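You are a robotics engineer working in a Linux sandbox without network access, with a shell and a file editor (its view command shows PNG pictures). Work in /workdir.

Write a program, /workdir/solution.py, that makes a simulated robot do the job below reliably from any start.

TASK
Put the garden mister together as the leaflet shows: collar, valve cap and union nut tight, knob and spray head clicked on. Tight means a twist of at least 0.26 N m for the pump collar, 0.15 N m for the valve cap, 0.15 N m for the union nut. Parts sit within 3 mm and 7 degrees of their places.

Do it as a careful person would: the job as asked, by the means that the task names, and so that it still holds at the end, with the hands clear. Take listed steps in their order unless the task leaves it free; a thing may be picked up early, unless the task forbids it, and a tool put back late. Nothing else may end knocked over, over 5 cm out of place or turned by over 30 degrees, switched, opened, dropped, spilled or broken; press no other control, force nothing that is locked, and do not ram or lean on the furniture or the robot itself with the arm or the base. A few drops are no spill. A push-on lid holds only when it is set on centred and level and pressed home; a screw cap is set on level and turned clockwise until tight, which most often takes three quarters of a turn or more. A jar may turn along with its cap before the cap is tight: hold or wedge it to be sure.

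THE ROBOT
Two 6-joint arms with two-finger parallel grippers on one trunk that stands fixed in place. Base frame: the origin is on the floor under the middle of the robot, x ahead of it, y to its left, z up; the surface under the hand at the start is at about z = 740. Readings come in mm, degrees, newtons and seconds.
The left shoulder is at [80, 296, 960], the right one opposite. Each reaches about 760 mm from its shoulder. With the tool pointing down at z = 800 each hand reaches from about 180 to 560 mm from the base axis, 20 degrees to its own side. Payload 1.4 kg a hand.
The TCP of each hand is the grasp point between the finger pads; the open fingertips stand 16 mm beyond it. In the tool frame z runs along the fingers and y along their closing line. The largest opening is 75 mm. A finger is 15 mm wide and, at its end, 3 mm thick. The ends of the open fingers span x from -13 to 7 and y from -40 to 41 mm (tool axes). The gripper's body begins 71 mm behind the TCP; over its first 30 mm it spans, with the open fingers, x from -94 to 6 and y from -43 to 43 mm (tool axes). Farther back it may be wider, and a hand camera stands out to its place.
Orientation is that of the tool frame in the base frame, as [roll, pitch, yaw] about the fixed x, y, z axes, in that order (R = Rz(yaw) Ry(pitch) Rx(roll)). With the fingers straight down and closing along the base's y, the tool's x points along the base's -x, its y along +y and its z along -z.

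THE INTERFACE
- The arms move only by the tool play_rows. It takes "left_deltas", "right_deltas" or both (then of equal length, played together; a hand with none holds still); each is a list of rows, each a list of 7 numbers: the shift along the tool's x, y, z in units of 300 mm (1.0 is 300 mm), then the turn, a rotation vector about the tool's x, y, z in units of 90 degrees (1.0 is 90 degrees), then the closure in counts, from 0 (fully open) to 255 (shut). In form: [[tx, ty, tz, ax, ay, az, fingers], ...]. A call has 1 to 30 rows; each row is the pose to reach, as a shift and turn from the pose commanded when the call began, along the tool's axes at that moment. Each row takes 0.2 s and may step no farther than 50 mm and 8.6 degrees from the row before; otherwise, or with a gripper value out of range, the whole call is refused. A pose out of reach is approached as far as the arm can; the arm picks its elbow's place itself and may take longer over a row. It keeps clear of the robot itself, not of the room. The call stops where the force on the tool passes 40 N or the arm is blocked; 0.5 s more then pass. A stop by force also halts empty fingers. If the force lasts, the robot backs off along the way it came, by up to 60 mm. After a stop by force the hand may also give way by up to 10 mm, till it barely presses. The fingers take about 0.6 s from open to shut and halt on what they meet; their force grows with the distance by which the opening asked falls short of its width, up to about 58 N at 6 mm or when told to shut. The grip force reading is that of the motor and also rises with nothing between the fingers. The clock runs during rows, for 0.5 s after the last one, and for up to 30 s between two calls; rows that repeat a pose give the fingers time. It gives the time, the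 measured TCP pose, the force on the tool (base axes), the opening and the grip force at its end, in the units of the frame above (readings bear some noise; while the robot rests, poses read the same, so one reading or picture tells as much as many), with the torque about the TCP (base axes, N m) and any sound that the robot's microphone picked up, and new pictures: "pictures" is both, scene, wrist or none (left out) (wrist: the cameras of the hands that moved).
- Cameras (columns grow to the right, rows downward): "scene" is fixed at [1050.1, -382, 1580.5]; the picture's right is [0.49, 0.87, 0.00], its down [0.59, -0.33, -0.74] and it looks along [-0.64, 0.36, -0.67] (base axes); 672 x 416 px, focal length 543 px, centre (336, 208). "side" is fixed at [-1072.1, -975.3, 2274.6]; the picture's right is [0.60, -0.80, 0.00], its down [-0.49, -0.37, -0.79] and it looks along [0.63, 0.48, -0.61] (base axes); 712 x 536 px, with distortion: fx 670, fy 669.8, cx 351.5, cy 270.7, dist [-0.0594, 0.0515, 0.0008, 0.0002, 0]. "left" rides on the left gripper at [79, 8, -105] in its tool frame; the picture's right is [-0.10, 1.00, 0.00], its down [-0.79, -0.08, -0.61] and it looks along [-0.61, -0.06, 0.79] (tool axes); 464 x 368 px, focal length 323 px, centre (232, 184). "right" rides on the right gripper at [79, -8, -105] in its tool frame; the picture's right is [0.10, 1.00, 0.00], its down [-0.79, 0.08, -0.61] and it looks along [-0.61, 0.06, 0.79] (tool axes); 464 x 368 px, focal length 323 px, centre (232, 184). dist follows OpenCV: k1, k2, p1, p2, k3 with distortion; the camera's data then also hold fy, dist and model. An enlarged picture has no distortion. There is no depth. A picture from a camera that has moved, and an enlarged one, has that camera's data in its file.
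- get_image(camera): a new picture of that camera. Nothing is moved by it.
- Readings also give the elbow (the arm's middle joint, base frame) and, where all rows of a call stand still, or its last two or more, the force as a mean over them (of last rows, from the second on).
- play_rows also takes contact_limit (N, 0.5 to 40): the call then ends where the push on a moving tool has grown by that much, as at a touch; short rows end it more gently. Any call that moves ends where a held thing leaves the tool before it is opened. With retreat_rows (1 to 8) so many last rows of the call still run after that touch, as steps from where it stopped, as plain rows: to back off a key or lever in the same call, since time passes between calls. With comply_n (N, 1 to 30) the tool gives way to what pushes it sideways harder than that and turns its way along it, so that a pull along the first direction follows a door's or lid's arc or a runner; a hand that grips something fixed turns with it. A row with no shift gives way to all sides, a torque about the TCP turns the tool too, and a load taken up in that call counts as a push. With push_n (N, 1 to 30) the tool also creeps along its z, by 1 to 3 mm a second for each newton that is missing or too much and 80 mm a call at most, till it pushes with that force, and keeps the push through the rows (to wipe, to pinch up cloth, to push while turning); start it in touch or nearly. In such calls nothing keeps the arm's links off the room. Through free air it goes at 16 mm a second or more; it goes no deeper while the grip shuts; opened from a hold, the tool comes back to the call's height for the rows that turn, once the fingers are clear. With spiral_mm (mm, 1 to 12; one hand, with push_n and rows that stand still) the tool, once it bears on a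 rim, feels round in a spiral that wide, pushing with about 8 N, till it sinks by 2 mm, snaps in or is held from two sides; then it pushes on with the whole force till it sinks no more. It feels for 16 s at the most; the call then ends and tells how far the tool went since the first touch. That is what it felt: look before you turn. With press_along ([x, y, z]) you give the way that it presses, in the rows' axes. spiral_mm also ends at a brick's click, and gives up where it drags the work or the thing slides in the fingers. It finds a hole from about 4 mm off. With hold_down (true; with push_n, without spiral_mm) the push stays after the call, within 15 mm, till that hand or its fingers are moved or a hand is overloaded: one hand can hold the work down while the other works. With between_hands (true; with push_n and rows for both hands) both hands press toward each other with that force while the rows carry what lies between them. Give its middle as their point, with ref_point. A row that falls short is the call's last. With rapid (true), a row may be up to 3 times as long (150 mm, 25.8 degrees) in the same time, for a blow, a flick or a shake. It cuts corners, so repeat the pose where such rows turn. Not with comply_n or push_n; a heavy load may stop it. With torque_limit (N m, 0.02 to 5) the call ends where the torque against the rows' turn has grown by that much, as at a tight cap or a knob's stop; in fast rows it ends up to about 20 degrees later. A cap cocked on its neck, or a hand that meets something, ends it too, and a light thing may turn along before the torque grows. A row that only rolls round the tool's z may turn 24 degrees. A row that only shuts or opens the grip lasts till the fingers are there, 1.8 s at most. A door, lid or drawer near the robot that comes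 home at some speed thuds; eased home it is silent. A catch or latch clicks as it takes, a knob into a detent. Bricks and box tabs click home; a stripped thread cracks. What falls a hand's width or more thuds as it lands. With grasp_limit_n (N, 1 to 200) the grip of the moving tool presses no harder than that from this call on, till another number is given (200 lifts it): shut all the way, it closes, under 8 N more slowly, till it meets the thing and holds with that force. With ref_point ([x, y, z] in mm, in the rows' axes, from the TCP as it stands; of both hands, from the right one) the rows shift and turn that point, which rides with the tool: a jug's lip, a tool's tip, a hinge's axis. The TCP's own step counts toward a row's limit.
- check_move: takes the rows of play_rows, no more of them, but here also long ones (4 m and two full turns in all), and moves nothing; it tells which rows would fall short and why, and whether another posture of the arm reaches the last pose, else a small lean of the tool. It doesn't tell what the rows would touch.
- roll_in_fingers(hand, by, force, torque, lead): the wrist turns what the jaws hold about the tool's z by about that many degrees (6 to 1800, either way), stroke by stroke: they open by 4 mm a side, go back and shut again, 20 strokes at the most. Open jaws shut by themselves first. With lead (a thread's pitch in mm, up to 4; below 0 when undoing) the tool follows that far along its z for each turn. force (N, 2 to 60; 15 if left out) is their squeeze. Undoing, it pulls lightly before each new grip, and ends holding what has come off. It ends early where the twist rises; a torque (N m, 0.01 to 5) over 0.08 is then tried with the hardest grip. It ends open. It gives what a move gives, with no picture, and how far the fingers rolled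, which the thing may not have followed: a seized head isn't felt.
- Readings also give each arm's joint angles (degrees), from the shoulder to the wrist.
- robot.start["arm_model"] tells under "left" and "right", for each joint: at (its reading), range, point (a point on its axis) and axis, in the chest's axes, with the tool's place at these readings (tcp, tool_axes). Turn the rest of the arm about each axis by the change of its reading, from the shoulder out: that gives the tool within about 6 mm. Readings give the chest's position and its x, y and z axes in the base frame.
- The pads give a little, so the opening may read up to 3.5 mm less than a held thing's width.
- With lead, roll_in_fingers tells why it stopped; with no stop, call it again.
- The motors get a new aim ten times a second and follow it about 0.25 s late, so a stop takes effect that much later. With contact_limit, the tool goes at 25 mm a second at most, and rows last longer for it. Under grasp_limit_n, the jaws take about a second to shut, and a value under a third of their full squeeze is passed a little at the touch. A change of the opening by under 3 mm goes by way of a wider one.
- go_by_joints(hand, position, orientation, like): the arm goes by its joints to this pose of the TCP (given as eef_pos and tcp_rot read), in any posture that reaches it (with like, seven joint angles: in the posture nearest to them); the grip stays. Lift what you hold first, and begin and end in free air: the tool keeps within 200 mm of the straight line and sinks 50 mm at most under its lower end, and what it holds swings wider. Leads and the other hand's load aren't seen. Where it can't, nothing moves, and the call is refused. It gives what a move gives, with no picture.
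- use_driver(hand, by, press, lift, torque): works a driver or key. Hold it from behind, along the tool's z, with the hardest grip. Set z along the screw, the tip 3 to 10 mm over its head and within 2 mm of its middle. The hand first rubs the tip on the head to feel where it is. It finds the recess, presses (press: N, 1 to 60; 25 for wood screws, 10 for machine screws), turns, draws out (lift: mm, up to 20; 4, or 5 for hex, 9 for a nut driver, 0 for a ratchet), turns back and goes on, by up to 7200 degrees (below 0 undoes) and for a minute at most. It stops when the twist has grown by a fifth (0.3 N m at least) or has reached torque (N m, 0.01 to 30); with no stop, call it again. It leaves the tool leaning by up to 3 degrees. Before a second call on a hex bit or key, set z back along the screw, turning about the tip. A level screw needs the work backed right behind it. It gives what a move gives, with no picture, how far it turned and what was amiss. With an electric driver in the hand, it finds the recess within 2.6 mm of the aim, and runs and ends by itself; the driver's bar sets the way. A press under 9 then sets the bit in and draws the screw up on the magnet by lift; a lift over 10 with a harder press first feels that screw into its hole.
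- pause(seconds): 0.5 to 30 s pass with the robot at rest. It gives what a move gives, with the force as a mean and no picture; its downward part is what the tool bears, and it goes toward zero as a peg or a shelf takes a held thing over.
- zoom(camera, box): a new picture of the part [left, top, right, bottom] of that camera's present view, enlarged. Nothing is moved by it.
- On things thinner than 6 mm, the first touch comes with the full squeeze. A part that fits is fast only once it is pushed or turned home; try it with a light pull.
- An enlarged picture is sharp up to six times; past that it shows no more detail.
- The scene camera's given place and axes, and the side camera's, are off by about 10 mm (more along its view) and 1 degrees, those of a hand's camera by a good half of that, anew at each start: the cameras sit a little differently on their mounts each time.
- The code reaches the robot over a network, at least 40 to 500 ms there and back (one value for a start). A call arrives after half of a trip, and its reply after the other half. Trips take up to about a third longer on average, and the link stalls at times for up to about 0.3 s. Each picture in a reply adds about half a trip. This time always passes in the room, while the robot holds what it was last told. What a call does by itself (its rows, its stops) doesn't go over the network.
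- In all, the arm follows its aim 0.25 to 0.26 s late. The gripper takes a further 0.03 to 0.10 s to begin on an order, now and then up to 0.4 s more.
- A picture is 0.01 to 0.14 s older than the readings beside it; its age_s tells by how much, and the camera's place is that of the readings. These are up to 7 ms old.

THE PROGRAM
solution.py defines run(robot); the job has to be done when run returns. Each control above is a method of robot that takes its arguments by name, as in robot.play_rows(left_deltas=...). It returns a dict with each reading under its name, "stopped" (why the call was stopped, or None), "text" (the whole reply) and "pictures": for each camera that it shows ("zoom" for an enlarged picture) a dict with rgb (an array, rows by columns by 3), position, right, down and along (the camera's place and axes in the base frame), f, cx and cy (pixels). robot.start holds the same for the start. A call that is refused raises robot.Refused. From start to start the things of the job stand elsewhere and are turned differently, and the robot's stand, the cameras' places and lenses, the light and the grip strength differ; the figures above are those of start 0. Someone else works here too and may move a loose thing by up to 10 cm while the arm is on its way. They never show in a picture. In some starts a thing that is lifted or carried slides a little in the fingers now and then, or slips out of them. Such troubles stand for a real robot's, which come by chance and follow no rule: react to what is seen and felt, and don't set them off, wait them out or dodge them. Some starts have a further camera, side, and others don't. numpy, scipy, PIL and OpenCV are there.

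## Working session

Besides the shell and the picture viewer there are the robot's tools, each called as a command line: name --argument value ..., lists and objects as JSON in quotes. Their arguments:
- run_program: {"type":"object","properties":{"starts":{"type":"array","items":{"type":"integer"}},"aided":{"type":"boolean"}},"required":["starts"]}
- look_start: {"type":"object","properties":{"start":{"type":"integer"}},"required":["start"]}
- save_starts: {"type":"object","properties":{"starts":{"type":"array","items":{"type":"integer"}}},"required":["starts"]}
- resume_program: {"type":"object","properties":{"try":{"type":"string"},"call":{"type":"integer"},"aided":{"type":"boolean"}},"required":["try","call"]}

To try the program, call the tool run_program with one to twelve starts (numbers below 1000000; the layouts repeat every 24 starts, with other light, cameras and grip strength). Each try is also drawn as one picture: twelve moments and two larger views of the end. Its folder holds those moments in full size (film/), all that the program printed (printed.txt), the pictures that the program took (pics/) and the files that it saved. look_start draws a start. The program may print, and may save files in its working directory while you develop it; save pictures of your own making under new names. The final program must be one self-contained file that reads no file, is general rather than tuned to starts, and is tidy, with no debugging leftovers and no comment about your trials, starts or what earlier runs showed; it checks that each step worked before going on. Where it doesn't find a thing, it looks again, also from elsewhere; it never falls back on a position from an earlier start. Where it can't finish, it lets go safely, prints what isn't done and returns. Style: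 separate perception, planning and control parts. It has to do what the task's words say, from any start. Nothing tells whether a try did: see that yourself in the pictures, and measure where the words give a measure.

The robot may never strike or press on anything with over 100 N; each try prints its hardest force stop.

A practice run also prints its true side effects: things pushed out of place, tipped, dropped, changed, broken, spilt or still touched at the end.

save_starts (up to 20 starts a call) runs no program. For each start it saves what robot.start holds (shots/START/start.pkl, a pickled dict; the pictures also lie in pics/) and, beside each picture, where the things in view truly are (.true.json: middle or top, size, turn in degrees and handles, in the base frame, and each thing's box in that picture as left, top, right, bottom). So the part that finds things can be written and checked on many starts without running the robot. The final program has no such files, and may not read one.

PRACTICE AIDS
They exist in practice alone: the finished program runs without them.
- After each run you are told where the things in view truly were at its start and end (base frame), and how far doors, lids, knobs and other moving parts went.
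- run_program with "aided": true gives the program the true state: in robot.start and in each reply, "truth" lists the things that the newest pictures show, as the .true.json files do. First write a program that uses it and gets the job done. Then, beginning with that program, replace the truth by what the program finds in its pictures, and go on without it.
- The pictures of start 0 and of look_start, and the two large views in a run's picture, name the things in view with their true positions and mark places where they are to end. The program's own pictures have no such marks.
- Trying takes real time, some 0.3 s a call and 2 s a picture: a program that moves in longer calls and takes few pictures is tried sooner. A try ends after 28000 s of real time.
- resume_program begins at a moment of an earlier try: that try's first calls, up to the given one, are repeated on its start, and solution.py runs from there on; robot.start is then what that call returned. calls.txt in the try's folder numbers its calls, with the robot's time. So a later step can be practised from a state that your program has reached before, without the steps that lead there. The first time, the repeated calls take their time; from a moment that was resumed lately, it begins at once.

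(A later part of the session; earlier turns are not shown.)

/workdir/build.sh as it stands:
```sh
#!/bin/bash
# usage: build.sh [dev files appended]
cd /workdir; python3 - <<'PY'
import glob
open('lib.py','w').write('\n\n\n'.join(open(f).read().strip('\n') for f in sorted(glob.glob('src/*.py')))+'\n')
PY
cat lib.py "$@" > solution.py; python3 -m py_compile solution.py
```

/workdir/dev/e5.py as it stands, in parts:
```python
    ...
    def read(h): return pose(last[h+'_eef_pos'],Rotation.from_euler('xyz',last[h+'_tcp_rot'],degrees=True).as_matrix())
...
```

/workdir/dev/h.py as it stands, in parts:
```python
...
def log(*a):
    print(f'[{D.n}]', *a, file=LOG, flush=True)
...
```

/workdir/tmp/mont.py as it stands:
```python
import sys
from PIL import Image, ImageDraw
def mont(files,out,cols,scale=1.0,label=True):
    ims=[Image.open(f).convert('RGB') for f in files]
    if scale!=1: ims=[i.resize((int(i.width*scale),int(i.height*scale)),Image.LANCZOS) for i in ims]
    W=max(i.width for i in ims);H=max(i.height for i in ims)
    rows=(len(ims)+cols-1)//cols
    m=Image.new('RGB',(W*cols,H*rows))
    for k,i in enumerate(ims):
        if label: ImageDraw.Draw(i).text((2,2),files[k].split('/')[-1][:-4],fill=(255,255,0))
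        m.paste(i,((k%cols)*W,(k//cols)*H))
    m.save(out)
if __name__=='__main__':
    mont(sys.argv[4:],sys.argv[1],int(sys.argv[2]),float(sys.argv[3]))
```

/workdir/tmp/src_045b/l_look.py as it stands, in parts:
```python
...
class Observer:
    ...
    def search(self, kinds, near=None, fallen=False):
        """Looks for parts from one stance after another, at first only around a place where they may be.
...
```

```bash
cd /workdir; grep -n "class Alignment" -A75 src/f_scene.py
```

```text
272:class Alignment:
273-    """How a held part truly lies to a spot on the mister.
274-
275-    The unknowns are three twists: of the holding arm and of the watching arm about the spot, and of the part in the
276-    fingers about its foot. Each camera ties the held part to the mister across its line of sight.
277-    """
278-
279-    def __init__(self, hand, spot, kind, grip, slid):
280-        self.hand, self.spot, self.kind, self.first_grip = hand, spot, kind, grip
281-        to_part = np.kron(np.eye(2), grip[:3, :3].T) @ carry(PINCH, grip[:3, 3])
282-        in_fingers = to_part @ np.diag(np.square(GRIP_DOUBT)) @ to_part.T
283-        in_fingers[5, 5] += (3 * DEG if kind.marks else 0) ** 2
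284-        self.doubts = [spread(3.5, 0.4 * DEG, 2, 1.2 * DEG)] * 2 + [in_fingers]
285-        self.state, self.covariance = np.zeros(18), np.zeros((18, 18))
286-        self.loosen(1, 1, 2 if slid else 1)
287-
288-    def loosen(self, *shares):
289-        """Goes on from what is known now, with these shares of the first doubt added to the three twists."""
290-        self.covariance = self.covariance + block_diag(*(share ** 2 * doubt for share, doubt in zip(shares, self.doubts)))
291-        self.prior, self.evidence = invert(self.covariance) @ np.column_stack([np.eye(18), self.state]), {}
292-
293-    def effect(self, hand, tool=None):
294-        """How the unknowns move the mister in a hand's picture; given the holding tool's pose, the held part."""
295-        effect = np.kron([[-1.0, 0, 0] if hand == self.hand else [0, -1.0, 0]], np.eye(6))
296-        if tool is not None:
297-            T = tool @ self.grip
298-            effect[:, :6] += np.eye(6)
299-            effect[:, 12:] = carry(T[:3, 3], self.spot) @ np.kron(np.eye(2), T[:3, :3])
300-        return effect
301-
302-    def doubt(self, tool):
303-        """How unsure the part's place over the spot is, in the worst direction."""
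304-        effect = (self.effect(self.hand, tool) - self.effect(self.hand))[:2]
305-        return np.sqrt(np.linalg.eigvalsh(effect @ self.covariance @ effect.T).max())
306-
307-    def motion(self, twist):
308-        return moved(pose(self.spot), twist) @ pose(-self.spot)
309-
310-    @property
311-    def grip(self):
312-        return self.first_grip @ moved(pose(), self.state[12:])
313-
314-    def part(self, tool):
315-        """Where the held part is when the arm's model has the tool at that pose."""
316-        return self.motion(self.state[:6]) @ tool @ self.grip
317-
318-    def tool_for(self, T):
319-        """The opposite: the tool pose that brings the held part to T."""
320-        return invert(self.motion(self.state[:6])) @ T @ invert(self.grip)
321-
322-    def seen_by(self, hand):
323-        """What carries a true pose to where that hand's camera sees it."""
324-        return invert(self.motion(self.state[:6] if hand == self.hand else self.state[6:12]))
325-
326-    def take_in(self, label, views, mister, tool):
327-        """Sights the mister and then the held part in some views, which replace earlier ones with the same label.
328-
329-        Returns how well each view shows the two: 0 where one is hidden, and -1 where it fails to show.
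330-        """
331-        found = np.zeros((len(views), 2))
332-        for of_part, (i, view) in product((0, 1), enumerate(views)):
333-            as_seen = self.seen_by(view.hand)
334-            view.screens[HANDS.index(self.hand)].pose = as_seen @ self.motion(self.state[:6]) @ tool
335-            bodies = [Body(body.pieces, as_seen @ body.pose) for body in (mister, self.kind.body(self.part(tool)))]
336-            effect, body = self.effect(view.hand, tool if of_part else None), bodies.pop(of_part).about(self.spot)
337-            exposed, prior = exposure(view, body, bodies), 1.5 * effect @ self.covariance @ effect.T + spread(0.8, 0.3 * DEG)
338-            seen = exposed > 0.15 and sight(view, body, prior, bodies)
339-            found[i, of_part] = seen.quality if seen and seen.quality > 0.38 else -1 if exposed > 0.5 else 0
340-            self.evidence.pop((label, view.hand, of_part), None)
341-            if found[i, of_part] > 0:
342-                twist, covariance = seen.measurement(self.spot, 0.01)
343-                twist = twist + effect @ self.state + twist_between(body.pose, seen.pose)
344-                covariance = covariance + spread(0.12 + 70 / view.f, 0.4 * DEG)
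345-                self.evidence[label, view.hand, of_part] = effect.T @ invert(covariance) @ np.column_stack([effect, twist])
346-            total = sum(self.evidence.values(), self.prior)
347-            self.covariance = invert(total[:, :18])
```

```bash
cd /workdir; ls runs/045_start30/ov | grep -E "^07[67]|^0843"; ls runs/045_start34/ov | grep -E "^06[7]|^0755|^0683"; rm -f tmp/v.png; python3 tmp/mont.py tmp/v.png 4 0.8 runs/045_start30/ov/0770* runs/045_start30/ov/0776* runs/045_start34/ov/0673* runs/045_start34/ov/0679*  runs/045_start34/ov/0755* runs/045_start34/ov/0683* runs/045_start30/ov/0780*
```

```text
0764_6.jpg
0768_7.jpg
0770_8.jpg
0770_9.jpg
0776_0.jpg
0776_1.jpg
0843_8.jpg
0843_9.jpg
0671_1.jpg
0673_2.jpg
0673_3.jpg
0679_4.jpg
0679_5.jpg
0683_6.jpg
0755_0.jpg
0755_9.jpg
```

View /workdir/tmp/v.png

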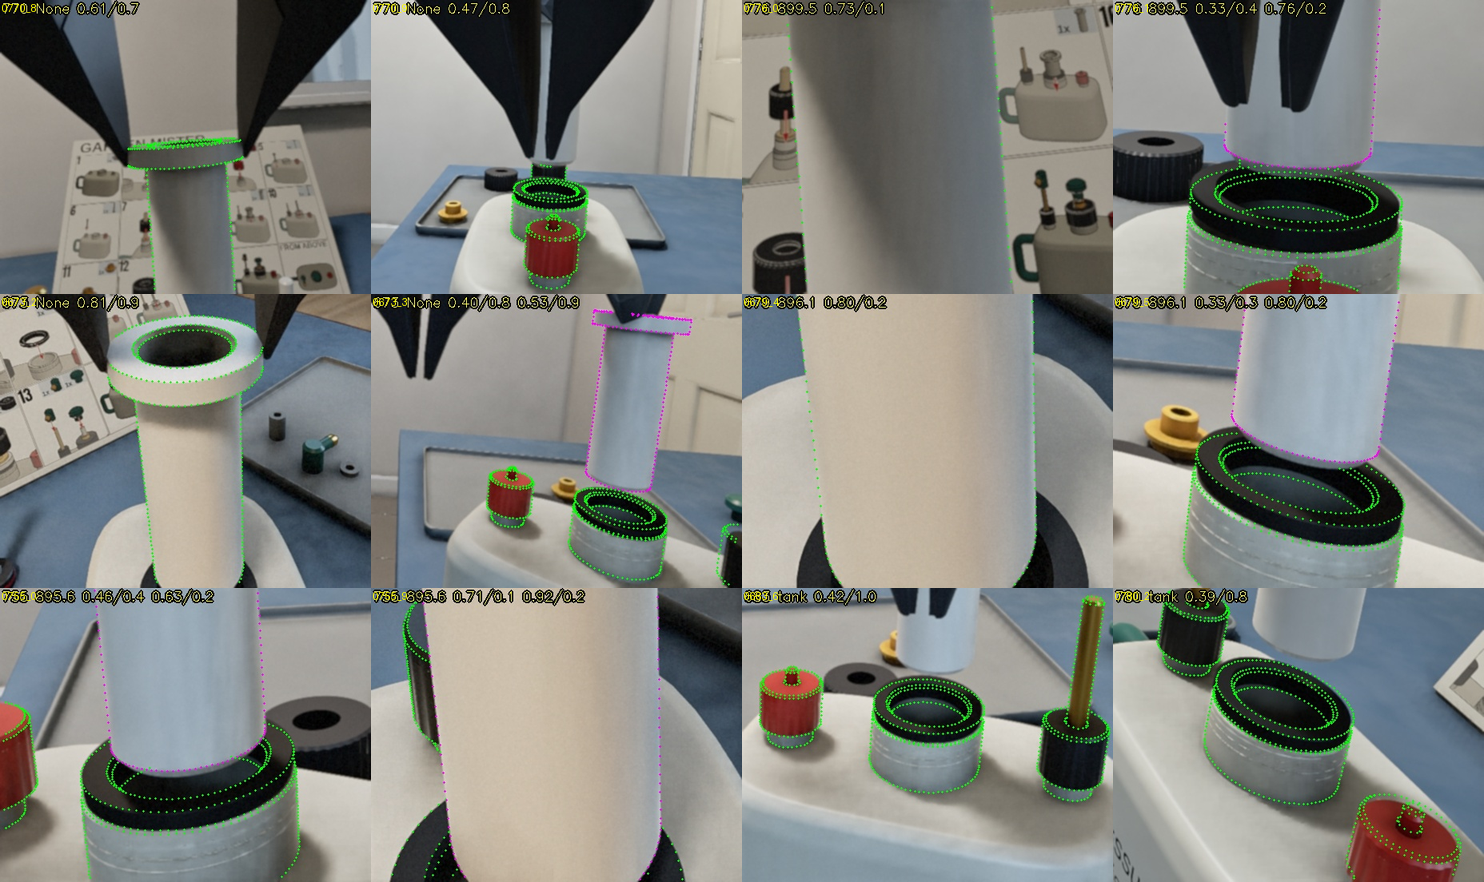

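```bash
cd /workdir; cat > tmp/t65.py <<'E'
import re,glob,collections,numpy as np
Q=collections.defaultdict(list); low=[]
for d in sorted(glob.glob('/workdir/runs/04[045]_*')):
    kind=None
    for l in open(d+'/log.txt'):
        if '=====' in l: kind=' '.join(l.split('=====')[1].split()[:2])
        if ' align ' in l:
            lab=l.split()[2]
            for m in re.finditer(r'(left|right) (\d\.\d\d)/(\d\.\d) (\d\.\d\d)/(\d\.\d)',l):
                q=float(m[2]); Q[kind,lab=='None'].append(q)
                if q<0.39: low.append((d[14:],l.split()[0],kind,lab,m[1],q,m[3],'MISS' in l))
for k,v in Q.items(): print(k,len(v),np.percentile(v,[0,2,10,50]).round(2))
for x in low:
    if x[3] and float(x[6])>0.15 and (x[2]!='pump barrel' or x[5]<.33): print(*x)
E
python3 tmp/t65.py; grep -n "clarity" src/*.py; grep -c "watching arm is in the way" runs/04[45]*/log.txt
```

```text
('valve pin', True) 91 [0.4  0.44 0.46 0.56]
('valve pin', False) 544 [0.16 0.35 0.41 0.47]
('valve spring', True) 82 [0.4  0.44 0.52 0.62]
('valve spring', False) 334 [0.43 0.49 0.53 0.64]
('valve cap', True) 46 [0.44 0.48 0.52 0.6 ]
('valve cap', False) 112 [0.45 0.47 0.53 0.62]
('dip tube', True) 56 [0.49 0.51 0.56 0.61]
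('dip tube', False) 136 [0.49 0.5  0.57 0.63]
('riser pipe', True) 48 [0.45 0.51 0.54 0.61]
('riser pipe', False) 104 [0.36 0.39 0.42 0.5 ]
('union nut', True) 66 [0.44 0.45 0.57 0.78]
('union nut', False) 182 [0.43 0.46 0.54 0.73]
('neck seal', True) 52 [0.47 0.51 0.54 0.61]
('neck seal', False) 150 [0.54 0.58 0.6  0.65]
('pump barrel', True) 62 [0.4  0.42 0.45 0.6 ]
('pump barrel', False) 127 [0.33 0.35 0.42 0.51]
('pump plunger', True) 65 [0.54 0.57 0.6  0.7 ]
('pump plunger', False) 98 [0.42 0.44 0.51 0.57]
('guide bush', True) 40 [0.5  0.5  0.53 0.6 ]
('guide bush', False) 154 [0.44 0.46 0.5  0.59]
('pump collar', True) 40 [0.46 0.48 0.51 0.62]
('pump collar', False) 82 [0.4  0.43 0.47 0.54]
('spray head', True) 202 [0.08 0.09 0.51 0.62]
('spray head', False) 116 [0.09 0.11 0.48 0.77]
('pump knob', True) 38 [0.42 0.43 0.46 0.57]
('pump knob', False) 76 [0.44 0.48 0.49 0.57]
040_start15 [697] valve pin 881.6 left 0.37 0.4 True
040_start15 [708] valve pin 881.6 left 0.38 0.4 True
040_start15 [791] valve pin 881.3 left 0.38 0.4 True
040_start15 [802] valve pin 881.5 left 0.38 0.4 False
040_start15 [808] valve pin 881.5 left 0.37 0.4 True
040_start15 [814] valve pin 881.5 left 0.38 0.4 False
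040_start15 [820] valve pin 881.5 left 0.37 0.4 True
040_start15 [830] valve pin 881.4 left 0.36 0.4 True
040_start15 [842] valve pin 881.7 left 0.35 0.4 True
040_start15 [848] valve pin 881.7 left 0.36 0.4 True
040_start15 [854] valve pin 881.7 left 0.33 0.4 True
040_start15 [865] valve pin 881.6 left 0.36 0.4 True
040_start15 [875] valve pin 881.6 left 0.33 0.4 True
040_start15 [879] valve pin 881.6 left 0.34 0.4 True
040_start15 [1333] valve pin 881.3 right 0.38 0.4 True
040_start15 [1408] valve pin 881.3 right 0.35 0.3 True
040_start15 [1442] valve pin 878.8 left 0.21 0.4 True
040_start15 [1448] valve pin 878.8 left 0.21 0.4 True
040_start15 [1459] valve pin 881.4 left 0.18 0.4 True
040_start15 [1471] valve pin 881.3 left 0.18 0.4 True
040_start15 [1476] valve pin 881.3 left 0.16 0.4 True
040_start15 [1875] valve pin 881.6 left 0.35 0.4 True
040_start15 [1881] valve pin 881.6 left 0.36 0.4 True
040_start15 [1893] valve pin 881.6 right 0.37 0.3 True
040_start15 [1893] valve pin 881.6 left 0.19 0.4 True
044_start46 [1081] spray head None right 0.08 0.3 True
044_start46 [1081] spray head None right 0.08 0.3 True
044_start46 [1081] spray head None right 0.08 0.3 True
044_start46 [1081] spray head None right 0.08 0.3 True
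044_start46 [1081] spray head None right 0.08 0.3 True
044_start46 [1087] spray head 958.8 right 0.2 0.2 True
044_start46 [1092] spray head 958.8 right 0.12 0.2 True
045_start38 [384] riser pipe 886.9 left 0.38 0.3 True
045_start38 [388] riser pipe 886.9 left 0.36 0.3 True
src/b_parts.py:145:    `clarity` is the share of the model's edges that truly show.
src/b_parts.py:153:    clarity: float = 1.0
src/b_parts.py:222:              [(5.95, 5, "steel"), (5.95, 14, "steel"), (5.3, 19.3, "steel"), (5.3, 0, "steel")], clarity=0.85)
src/b_parts.py:234:            [(22.3, 8.8, "black"), (25.45, 6, "black"), (23, 3.6, "black")], clarity=0.85)
src/d_vision.py:252:        return seen.quality > 0.45 * kind.clarity and seen.share > 0.2
src/l_look.py:119:        return seen if seen and seen.quality > 0.56 * kind.clarity and seen.weak_side > 0.3 else None
src/l_look.py:207:        for prior, least in [(prior, 0.39)] + [(leaning_prior(kind, T), 0.56 * kind.clarity)] * (kind is not SPRING):
runs/044_start36/log.txt:0
runs/044_start39/log.txt:0
runs/044_start40/log.txt:0
runs/044_start41/log.txt:1
runs/044_start42/log.txt:0
runs/044_start43/log.txt:0
runs/044_start44/log.txt:0
runs/044_start45/log.txt:0
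runs/044_start46/log.txt:0
runs/044_start47/log.txt:0
runs/045_start25/log.txt:1
runs/045_start26/log.txt:0
runs/045_start27/log.txt:0
runs/045_start29/log.txt:0
runs/045_start30/log.txt:1
runs/045_start31/log.txt:0
runs/045_start34/log.txt:1
runs/045_start35/log.txt:0
runs/045_start37/log.txt:1
runs/045_start38/log.txt:0
```

```bash
cd /workdir; cat src/k_control.py; tmp/L.sh 045 30 395 430 200; tmp/L.sh 045 35 340 356 200
```

```text
# ======================================================================================
# Control: the link to the robot
# ======================================================================================


def read_pose(reply, hand):
    return pose(reply[f"{hand}_eef_pos"], Rotation.from_euler("xyz", reply[f"{hand}_tcp_rot"], degrees=True).as_matrix())


def eased(count):
    """Fractions of a way that start and end gently."""
    t = np.arange(1, count + 1) / count
    return 0.5 * t + 0.5 * t * t * (3 - 2 * t)


class Link:
    """Moves the arms in true poses and hands back pictures as views.

    `aims` are the joint angles at which the arms would come to rest in free air, and `pushes` the forces that the
    commands add to them by way of the joints' softness.
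    """

    def __init__(self, robot, scene):
        self.robot, self.scene, self.arms, self.reply = robot, scene, scene.arms, robot.start
        self.closure = dict.fromkeys(HANDS, 0.0)
        self.first_pictures = {hand: self.reply["pictures"][hand] for hand in HANDS}
        self.given_mount = {h: invert(read_pose(self.reply, h)) @ camera_pose(self.first_pictures[h]) for h in HANDS}
        self.aims = {hand: self.joints(hand) for hand in HANDS}
        self.pushes = {hand: np.zeros(3) for hand in HANDS}
        self.clicks = 0

    def joints(self, hand):
        return inverse(hand, read_pose(self.reply, hand))

    def tool(self, hand):
        return self.arms[hand].tool(self.joints(hand))

    def aim(self, hand):
        return self.arms[hand].tool(self.aims[hand])

    def opening(self, hand):
        return self.reply[f"{hand}_width"]

    def force(self, hand):
        return np.array(self.reply[f"{hand}_force"])

    def twist(self, hand, centre):
        """The torque with which the hand turns something clockwise about the vertical through a point."""
        return self.reply[f"{hand}_wrist_torque"][2] + np.cross(self.tool(hand)[:3, 3] - centre, self.force(hand))[2] / 1000

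    @property
    def crowded(self):
        """Whether the last move ended because the robot found the arms too near each other."""
        return "other arm" in self.reply["text"]

    def play(self, paths, new_pushes=None, **options):
        """Plays joint paths of equal length and goes over to new pushes on the way; both are given by hand.

        Returns whether they ran to their end.
        """
        tracks = {}
        for hand, path in paths.items():
            pushes = np.linspace(self.pushes[hand], (new_pushes or self.pushes).get(hand), max(len(path), 2))
            tracks[hand] = np.hstack([np.vstack([self.aims[hand], path]), np.vstack([pushes, pushes[-1]])[:len(path) + 1]])
        while True:
            commands = {hand: forward(hand, bent(hand, track[:, :6], track[:, 6:])) for hand, track in tracks.items()}
            steps = np.concatenate([twist_between(poses[:-1], poses[1:]) for poses in commands.values()])
            if (np.linalg.norm(steps.reshape(-1, 2, 3), axis=-1) < [45, 8 * DEG]).all():
                break
            tracks = {hand: np.insert(t, range(1, len(t)), (t[:-1] + t[1:]) / 2, 0) for hand, t in tracks.items()}
        for first in range(0, len(steps) // len(paths), 30):
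            rows = {}
            for hand, poses in commands.items():
                moves = invert(poses[first]) @ poses[first + 1:first + 31]
                rows[f"{hand}_deltas"] = np.column_stack([moves[:, :3, 3] / 300, rotation_vector(moves[:, :3, :3]) / (90 * DEG),
                                                          np.full(len(moves), self.closure[hand])]).tolist()
            self.reply = self.robot.play_rows(**rows, pictures="none", **options)
            self.clicks += bool(re.search("heard:.*(snap|click)", self.reply["text"]))
            self.scene.arm_margin += 8 * self.crowded
            cut_short = self.reply["stopped"] or "out of reach" in self.reply["text"]
            for hand, track in tracks.items():
                self.aims[hand], self.pushes[hand] = (self.joints(hand), np.zeros(3)) if cut_short else np.split(
                    track[:first + 31][-1], [6])
            if cut_short:
                return False
        return True

    def relax(self, hand):
        """Takes the arm to be at rest where it is."""
        self.aims[hand], self.pushes[hand] = self.joints(hand), np.zeros(3)

    def stay(self, hand, rows=2, push=None, **options):
        return self.play({hand: np.tile(self.aims[hand], (rows, 1))}, None if push is None else {hand: push}, **options)

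    def let_up(self, hand):
        """Takes the strain off an arm, if there is any, and leaves it where it is."""
        shift, turn = distance(self.tool(hand), self.aim(hand))
        if self.pushes[hand].any() or shift > 2.5 or turn > 1.5 * DEG:
            self.play({hand: np.linspace(self.aims[hand], self.joints(hand), 5)[1:]}, {hand: np.zeros(3)})

    def push_for(self, hand, force):
        """The push that should make a tool in touch bear straight down with that force, going by what it feels now."""
        return self.pushes[hand] + 0.5 * (self.force(hand) - force * UP)

    def press(self, hand, force):
        """Bears straight down on what the tool touches. Returns whether the tool found a hold."""
        for push in range(5):
            if not self.stay(hand, 3 if push else 5, push=self.push_for(hand, force) if push else -force * UP):
                return False
            if distance(self.tool(hand), self.aim(hand))[0] > 12:
                self.let_up(hand)
                return False
            if np.linalg.norm(self.force(hand) - force * UP) < 3:
                break
        return True

    def swing(self, routes, **options):
        """Goes by the joints through the stops of each hand's route."""
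        paths = {}
        for hand, stops in routes.items():
            stops = np.array([self.aims[hand], *stops])
            fine = np.concatenate([np.linspace(a, b, 20) for a, b in zip(stops[:-1], stops[1:])])
            poses = forward(hand, fine)
            steps = twist_between(poses[:-1], poses[1:])
            effort = np.maximum(np.linalg.norm(steps[:, :3], axis=1) / 30, np.linalg.norm(steps[:, 3:], axis=1) / (5.5 * DEG))
            paths[hand] = fine, np.append(0, np.cumsum(np.maximum(effort, abs(np.diff(fine, axis=0)).max(1) / (6 * DEG))))
        fractions = np.append(eased(int(max(effort[-1] for _, effort in paths.values())) + 2), 1)
        return self.play({hand: np.column_stack([np.interp(fractions * effort[-1], effort, column) for column in fine.T])
                          for hand, (fine, effort) in paths.items()}, **options)

    def slide(self, hand, goal, step=15.0, **options):
        """Goes to a pose in a straight line, by about `step` mm a row."""
        shift, turn = distance(self.aim(hand), goal)
        count = int(max(shift / step, turn / (4 * DEG))) + 1
        return self.play({hand: self.arms[hand].joints(blend(self.aim(hand), goal, np.append(eased(count), 1)))}, **options)

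    def circle(self, hand, centre, angle, sink=0.0, new_pushes=None, **options):
        """Turns the tool about the vertical through a point. A hand that only gets a new push holds still."""
        start, fractions = self.aim(hand), np.append(eased(int(abs(angle) / (6 * DEG)) + 1), 1)
        poses = np.array([shifted(turned(start, t * angle * UP, centre), -t * sink * UP) for t in fractions])
        paths = {h: np.tile(self.aims[h], (len(poses), 1)) for h in new_pushes or ()}
        return self.play({**paths, hand: self.arms[hand].joints(poses)}, new_pushes, **options)

    def reach(self, hand, goal, step=15.0, tolerance=0.9, corrections=3):
        """Slides to a pose in free air and takes up what the soft joints fall short of it."""
        for correction in range(corrections + 1):
            shift, turn = distance(self.tool(hand), goal)
            if shift + 60 * turn < tolerance:
                break
            if correction:
                self.aims[hand] = self.joints(hand)
            if not self.slide(hand, goal, step):
                raise Trouble(f"the {hand} arm was stopped")

    def set_opening(self, hand, opening):
        """The opening for the rows that follow."""
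        self.closure[hand] = float(255 * (1 - np.clip(opening / FULL_OPENING, 0, 1)))

    def wanted_opening(self, hand):
        return FULL_OPENING * (1 - self.closure[hand] / 255)

    def grip(self, hand, opening, **options):
        self.set_opening(hand, opening)
        self.stay(hand, **options)
        return self.opening(hand)

    def as_view(self, hand, picture):
        arm = self.arms[hand]
        joints = inverse(hand, camera_pose(picture) @ invert(self.given_mount[hand]))
        hands = [hand_body(h, self.opening(h), arm.tool(joints) if h == hand else self.tool(h)) for h in HANDS]
        return View(picture, hand, joints, arm.tool(joints) @ arm.mount, hands)

    def view(self, hand):
        return self.as_view(hand, self.robot.get_image(camera=hand)["pictures"][hand])

    def closeup(self, hand, points, margin):
        """An enlarged view of some points and `margin` mm around them, or None if they are out of sight."""
        lens = self.first_pictures[hand]
        local = apply(invert(self.tool(hand) @ self.arms[hand].mount), points)
        pixels = [lens["cx"], lens["cy"]] + lens["f"] * local[:, :2] / np.maximum(local[:, 2:], 1)
        pad = margin * lens["f"] / max(local[:, 2].min(), 50)
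        low, high = np.maximum(pixels.min(0) - pad, 0), np.minimum(pixels.max(0) + pad, PICTURE_SIZE)
        if (high - low < 8).any():
            return None
        size = PICTURE_SIZE * np.clip(((high - low) / PICTURE_SIZE).max(), 1 / 5.9, 0.99)
        corner = np.clip((low + high - size) / 2, 0, PICTURE_SIZE - size)
        reply = self.robot.zoom(camera=hand, box=np.append(corner, corner + size).tolist())
        return self.as_view(hand, reply["pictures"]["zoom"])


[397] WATCH dip tube ['right', 'left'] 1.88
[399] align None right 0.64/0.5 left 0.55/0.4 0.59/0.8 [-1.9 -1.8 -3. -0.3 0.2 -0.1] [-2. -0.7 -1.3 0.4 -0.1 0.2] [-2.3 -0.7 -0.5 -0.4 1.4 -0.1]
[402] align 878.8 left 0.66/0.3 0.58/0.1 [-1.9 -1.4 -2.9 -0.3 0.2 0. ] [-1.9 -0.9 -1.4 0.5 -0.1 0.3] [-2.4 -0.8 -0.5 -0.5 1.4 -0. ]
[407] feel sink 129 short 1.2 doubt 0.32 F [0.7 0.1 1.2] M [0.0, 0.02, 0.01] w 18.1 g 21.1
[408] !! None ['right hand out of reach, approached as far as the arm can: row 2 (row 2: the arm would meet the other arm; short by 6.0 mm and 0.0 degrees)']
[408] TROUBLE the watching arm is in the way ()
[412] inspect left tank [560. 29.5 740. ] 0.61/1.0 [ 0.1 -0.6 2.7]
[413] load dip tube 0.64/0.6 0.64/0.6 [ 0.3 -0. -0.4] [-0.1 -2.3 0.1] w 18.1 true ()
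[415] WATCH dip tube ['right', 'left'] None
[416] load dip tube 0.69/0.6 0.69/0.6 [ 0.5 0.1 -0.6] [-0. 0.2 0. ] w 18.1 true ()
[418] align None right 0.80/0.6 left 0.58/0.9 0.67/0.9 [ 0.8 0.3 -1.4 -0.3 0.3 -0. ] [-1.6 1. -0.5 0.4 -0.3 -0.1] [-6.7 -1.9 -0.9 -0.7 2.6 -0.1]
[422] align 882.2 left 0.59/0.6 0.77/0.2 [ 1. -0. -2. -0.3 0.4 0.1] [-1.4 -0.2 -1. 0.3 -0.2 -0.2] [-7. -2. -1. -0.7 2.8 -0.1]
[427] !! None ['left hand out of reach, approached as far as the arm can: row 4 (row 4: the arm would meet the other arm; short by 12.0 mm and 2.0 degrees)']
[429] TROUBLE the left arm was stopped on its way ()
[343] align 882.5 right 0.96/0.1 left 0.64/0.7 0.77/0.2 [-0.1 -3. -2. -0.2 0.2 -0. ] [ 3. -3. 1.8 0.3 -0.5 0.3] [ 0.2 0.2 -0.4 -0.1 0.5 0. ]
[348] align 882.5 right 0.96/0.1 left 0.64/0.7 0.75/0.2 [ 0.6 -3.1 -1.7 -0.2 0.1 0.2] [ 3. -3.1 1.8 0.3 -0.5 0.3] [ 0.1 -0.2 -0.5 -0.3 0.8 0.1]
[352] TROUBLE there is no free way for the arm ()
[356] inspect left tank [454.5 71.2 740. ] 0.62/1.0 [-3.1 4.4 2.4]
```

```bash
cd /workdir; cat > tmp/t66.py <<'E'
import re,glob,collections,numpy as np
Q=collections.defaultdict(list); R=collections.defaultdict(list); S=collections.defaultdict(list)
for d in sorted(glob.glob('/workdir/runs/04[45]_*')):
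    kind=None
    for l in open(d+'/log.txt'):
        if '=====' in l: kind=' '.join(l.split('=====')[1].split()[:2])
        m=re.search(r'inspect \w+ tank \[.*?\] (\d\.\d\d)/(\d\.\d)',l)
        if m and kind:
            (R if 'REJECT' in l else Q)[kind].append((float(m[1]),d[14:],l.split()[0]))
        m=re.search(r'SEAT (\w+ \w+) (\d\.\d\d)/(\d\.\d) (None|\[.*?\])',l)
        if m: S[m[1]].append((float(m[2]),m[4]=='None',d[14:],l.split()[0]))
for k,v in Q.items(): print(k,len(v),np.percentile([x[0] for x in v],[0,2,10,50]).round(2),'REJ',[x for x in sorted(R[k])[::-1] if x[0]>.28][:8])
print()
for k,v in S.items(): print(k,len(v),np.percentile([x[0] for x in v if not x[1]],[0,10,50]).round(2),[x for x in v if x[1]])
E
python3 tmp/t66.py; for s in 25 26 27 29 30 31 34 35 37 38; do echo "== $s"; grep -E "turned|DONE (valve cap|union nut|pump collar)" runs/045_start$s/log.txt | grep -B1 DONE | grep turned | sed -E 's/.*(.{46}\] idle [0-9.]+).*/\1/' | cut -c1-140; done
```

```text
valve pin 21 [0.41 0.41 0.42 0.56] REJ [(0.35, '045_start29', '[151]'), (0.33, '045_start35', '[99]'), (0.33, '045_start35', '[98]'), (0.3, '045_start29', '[152]'), (0.3, '045_start29', '[149]'), (0.29, '045_start29', '[150]')]
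valve spring 21 [0.4  0.4  0.43 0.55] REJ []
valve cap 243 [0.37 0.39 0.51 0.64] REJ [(0.36, '044_start47', '[163]'), (0.36, '044_start45', '[207]'), (0.36, '044_start45', '[206]'), (0.34, '044_start47', '[162]'), (0.33, '044_start45', '[220]'), (0.33, '044_start45', '[219]')]
dip tube 27 [0.43 0.46 0.49 0.59] REJ [(0.33, '045_start29', '[489]'), (0.32, '045_start29', '[490]')]
riser pipe 20 [0.37 0.39 0.45 0.53] REJ [(0.85, '044_start40', '[383]'), (0.83, '044_start40', '[387]'), (0.83, '044_start40', '[386]'), (0.83, '044_start40', '[382]'), (0.82, '044_start40', '[388]'), (0.69, '045_start34', '[393]'), (0.68, '045_start30', '[526]'), (0.67, '045_start30', '[525]')]
union nut 253 [0.39 0.49 0.53 0.6 ] REJ [(0.78, '044_start42', '[467]'), (0.78, '044_start42', '[466]'), (0.78, '044_start42', '[465]'), (0.74, '044_start42', '[470]'), (0.65, '044_start39', '[746]'), (0.63, '044_start39', '[745]'), (0.62, '044_start39', '[744]')]
neck seal 30 [0.37 0.37 0.41 0.46] REJ [(0.39, '044_start40', '[668]'), (0.39, '044_start36', '[683]'), (0.38, '044_start36', '[684]'), (0.36, '044_start36', '[688]'), (0.35, '044_start40', '[670]'), (0.35, '044_start36', '[689]'), (0.34, '044_start40', '[667]')]
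pump barrel 31 [0.38 0.39 0.42 0.51] REJ []
pump plunger 20 [0.45 0.47 0.51 0.56] REJ []
guide bush 19 [0.45 0.45 0.47 0.53] REJ []
pump collar 353 [0.37 0.42 0.46 0.54] REJ [(0.52, '044_start45', '[883]'), (0.51, '044_start45', '[898]'), (0.51, '044_start45', '[881]'), (0.5, '044_start45', '[896]'), (0.49, '044_start45', '[930]'), (0.48, '044_start45', '[982]'), (0.48, '044_start45', '[980]'), (0.48, '044_start45', '[908]')]
spray head 24 [0.39 0.4  0.41 0.47] REJ [(0.35, '044_start46', '[1105]'), (0.29, '044_start46', '[1104]')]

valve pin 21 [0.68 0.73 0.8 ] [(0.3, True, '045_start29', '[152]')]
valve spring 20 [0.53 0.58 0.62] []
valve cap 40 [0.58 0.62 0.66] []
dip tube 21 [0.42 0.47 0.52] [(0.48, True, '045_start25', '[378]')]
riser pipe 24 [0.61 0.67 0.78] [(0.67, True, '044_start40', '[379]'), (0.85, True, '044_start40', '[383]'), (0.82, True, '044_start40', '[388]'), (0.62, True, '044_start45', '[445]')]
union nut 40 [0.57 0.69 0.75] [(0.65, True, '044_start39', '[746]'), (0.78, True, '044_start42', '[467]')]
neck seal 27 [0.48 0.53 0.6 ] [(0.35, True, '044_start40', '[670]')]
pump barrel 19 [0.57 0.61 0.7 ] []
pump plunger 19 [0.47 0.64 0.76] []
guide bush 19 [0.58 0.6  0.66] []
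pump collar 42 [0.58 0.63 0.72] []
== 25
.02, -0.02, -0.03, 0.21, 0.1, 0.16, 0.25, 0.29] idle 0.07
o -7 [0.16, 0.14, 0.12, 0.16, 0.14, 0.25, 0.32] idle 0.06
o -20 [0.03, 0.1, 0.14, 0.31, 0.23, 0.38, 0.45] idle 0.07
== 26
0.22, 0.18, 0.22, 0.16, 0.17, 0.01, 0.34, 0.34] idle 0.05
-0.04, 0.04, 0.02, 0.18, 0.13, 0.17, 0.2, 0.29] idle 0.06
 go 0 [0.0, 0.01, 0.12, 0.32, 0.25, 0.36, 0.48] idle 0.06
== 27
4, -0.05, -0.04, -0.04, 0.03, 0.05, 0.22, 0.27] idle 0.05
[574]  turned 21 to go -4 [0.06, 0.18, 0.28] idle 0.04 pin [ 1.7 -0.1  0.3]
turned 10 to go 6 [0.1, 0.14, 0.25, 0.34, 0.45] idle 0.09
== 29
o -13 [0.04, 0.09, 0.1, 0.22, 0.23, 0.26, 0.32] idle 0.05
 -17 [-0.01, 0.0, 0.07, 0.29, 0.05, 0.36, 0.33] idle 0.07
[1130]  turned 5 to go -1 [0.37, 0.36, 0.48] idle 0.08 pin [1.2 1.9 1.5]
== 30
go 0 [0.02, -0.0, 0.01, -0.04, 0.04, 0.1, 0.27] idle 0.05
.03, -0.04, -0.02, 0.11, 0.13, 0.2, 0.24, 0.28] idle 0.06
-0.01, 0.02, 0.13, 0.14, 0.24, 0.41, 0.4, 0.52] idle 0.08
== 31
0.03, 0.02, 0.02, 0.18, 0.18, 0.19, 0.22, 0.27] idle 0.04
5 to go -14 [-0.01, 0.07, 0.11, 0.17, 0.2, 0.3] idle 0.05
0.16, 0.23, 0.15, 0.23, 0.23, 0.33, 0.39, 0.49] idle 0.10
== 34
0.0, -0.01, -0.03, 0.01, 0.06, 0.2, 0.24, 0.27] idle 0.03
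 -13 [0.01, 0.09, 0.12, 0.13, 0.16, 0.21, 0.34] idle 0.05
o -9 [0.12, 0.35, 0.27, 0.29, 0.27, 0.26, 0.44] idle 0.08
== 35
[314]  turned 5 to go -10 [0.26, 0.25, 0.53] idle 0.06 pin [ 1.   0.6 -0.4]
02, -0.01, 0.01, -0.03, 0.01, 0.02, 0.27, 0.32] idle 0.05
0.02, -0.01, 0.01, 0.11, 0.03, 0.38, 0.4, 0.53] idle 0.06
== 37
-10 [-0.01, 0.05, 0.06, 0.24, 0.21, 0.25, 0.31] idle 0.05
ned 33 to go -15 [-0.0, 0.04, 0.19, 0.23, 0.35] idle 0.06
0.02, -0.03, 0.13, 0.17, 0.28, 0.3, 0.36, 0.47] idle 0.07
== 38
 0.1, 0.15, 0.16, 0.15, 0.07, 0.19, 0.26, 0.29] idle 0.06
[588]  turned 5 to go -23 [0.1, 0.21, 0.35] idle 0.06 pin [ 1.2 -0.9  0.5]
3, 0.0, 0.0, 0.03, 0.15, 0.23, 0.32, 0.4, 0.46] idle 0.09Traceback (most recent call last):
  File "/workdir/tmp/t66.py", line 14, in <module>
    for k,v in S.items(): print(k,len(v),np.percentile([x[0] for x in v if not x[1]],[0,10,50]).round(2),[x for x in v if x[1]])
                                         ~~~~~~~~~~~~~^^^^^^^^^^^^^^^^^^^^^^^^^^^^^^^^^^^^^^^^^
    return _quantile_unchecked(
        a, q, axis, out, overwrite_input, method, keepdims, weights)
    return _ureduce(a,
                    func=_quantile_ureduce_func,
    ...<5 lines>...
                    overwrite_input=overwrite_input,
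                    method=method)
    r = func(a, **kwargs)
    result = _quantile(arr,
                       quantiles=q,
    ...<2 lines>...
                       out=out,
                       weights=wgt)
    slices_having_nans = np.isnan(arr[-1, ...])
                                  ~~~^^^^^^^^^
IndexError: index -1 is out of bounds for axis 0 with size 0
```

```bash
cd /workdir/tmp; python3 - <<'E'
p='/workdir/src/f_scene.py'; s=open(p).read()
old="""            found[i, of_part] = seen.quality if seen and seen.quality > 0.38 else -1 if exposed > 0.5 else 0
"""
new="""            least = 0.38 if of_part else 0.35 if label is None else 0.29  # of one dark port, few edges show
            found[i, of_part] = seen.quality if seen and seen.quality > least else -1 if exposed > 0.5 else 0
"""
assert s.count(old)==1; open(p,'w').write(s.replace(old,new))
E
cd /workdir; ./build.sh; awk 'length>130' solution.py; python3 - <<'E'
import ast,re,collections
src=open('/workdir/solution.py').read(); tree=ast.parse(src)
words=collections.Counter(re.findall(r'[A-Za-z_]\w*',src))
for n in ast.walk(tree):
    names=[]
    if isinstance(n,(ast.FunctionDef,ast.ClassDef)): names=[n.name]
    elif isinstance(n,ast.Name) and isinstance(n.ctx,ast.Store): names=[n.id]
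    elif isinstance(n,ast.Attribute) and isinstance(n.ctx,ast.Store): names=[n.attr]
    elif isinstance(n,(ast.Import,ast.ImportFrom)): names=[a.asname or a.name for a in n.names]
    for x in names:
        if words[x]<2 and not x.startswith('__'): print('once',x,n.lineno)
for f in ast.walk(tree):
    if isinstance(f,ast.FunctionDef):
        st={n.id for n in ast.walk(f) if isinstance(n,ast.Name) and isinstance(n.ctx,ast.Store)}|{a.arg for a in f.args.args}
        ld={n.id for n in ast.walk(f) if isinstance(n,ast.Name) and isinstance(n.ctx,ast.Load)}
        if st-ld-{'_','self'}: print('unused',f.name,st-ld)
E
grep -n -i -E "open\(|pickle|truth|debug|trial|earlier run|start [0-9]|print\(" solution.py; sed -n 1,30p solution.py
```

```text
unused blocks {'eye', 'self'}
unused edges {'eye'}
unused edges {'eye', 'self', 'step'}
1282:def left_open(hints, kind, T):
1310:            rest = left_open(rest, best.kind, best.pose)
2422:        def still_open(hints):
2425:                hints = hints if kind in tries or TANK in tries and kind in scene.fitted else left_open(hints, kind, T)
2428:        hints = still_open(hints)
2436:            if seen and still_open([Hint(kind, seen.quality, seen.view, seen.pose)]):
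2443:                hints = left_open(hints, kind, scene.loose[kind].pose)
2996:                print(f"Trouble: {trouble}.")
3014:        print(f"Giving up: {trouble}.")
3018:        print(f"The arms could not be cleared away: {trouble}.")
3020:    print(f"Not done: {', '.join(left)}." if left else "The mister is put together.")
"""Assembles the garden mister with two arms and their hand cameras.

Lengths are in mm and angles in radians unless a name says otherwise. A pose is a 4 x 4 matrix.
The file runs from models (parts, arms) over perception and planning to control and the job itself.
"""
import re
from copy import copy
from dataclasses import dataclass, field, replace
from functools import cached_property, lru_cache
from itertools import product

import cv2
import numpy as np
from scipy.linalg import block_diag
from scipy.spatial import ConvexHull, cKDTree
from scipy.spatial.transform import Rotation

# ======================================================================================
# Geometry
# ======================================================================================

DEG = np.pi / 180
UP = np.array([0.0, 0.0, 1.0])
HANDS = ("left", "right")
TABLE_Z = 740.0
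TRAY_Z = 744.0


class Trouble(Exception):
    """A step did not work out."""
```

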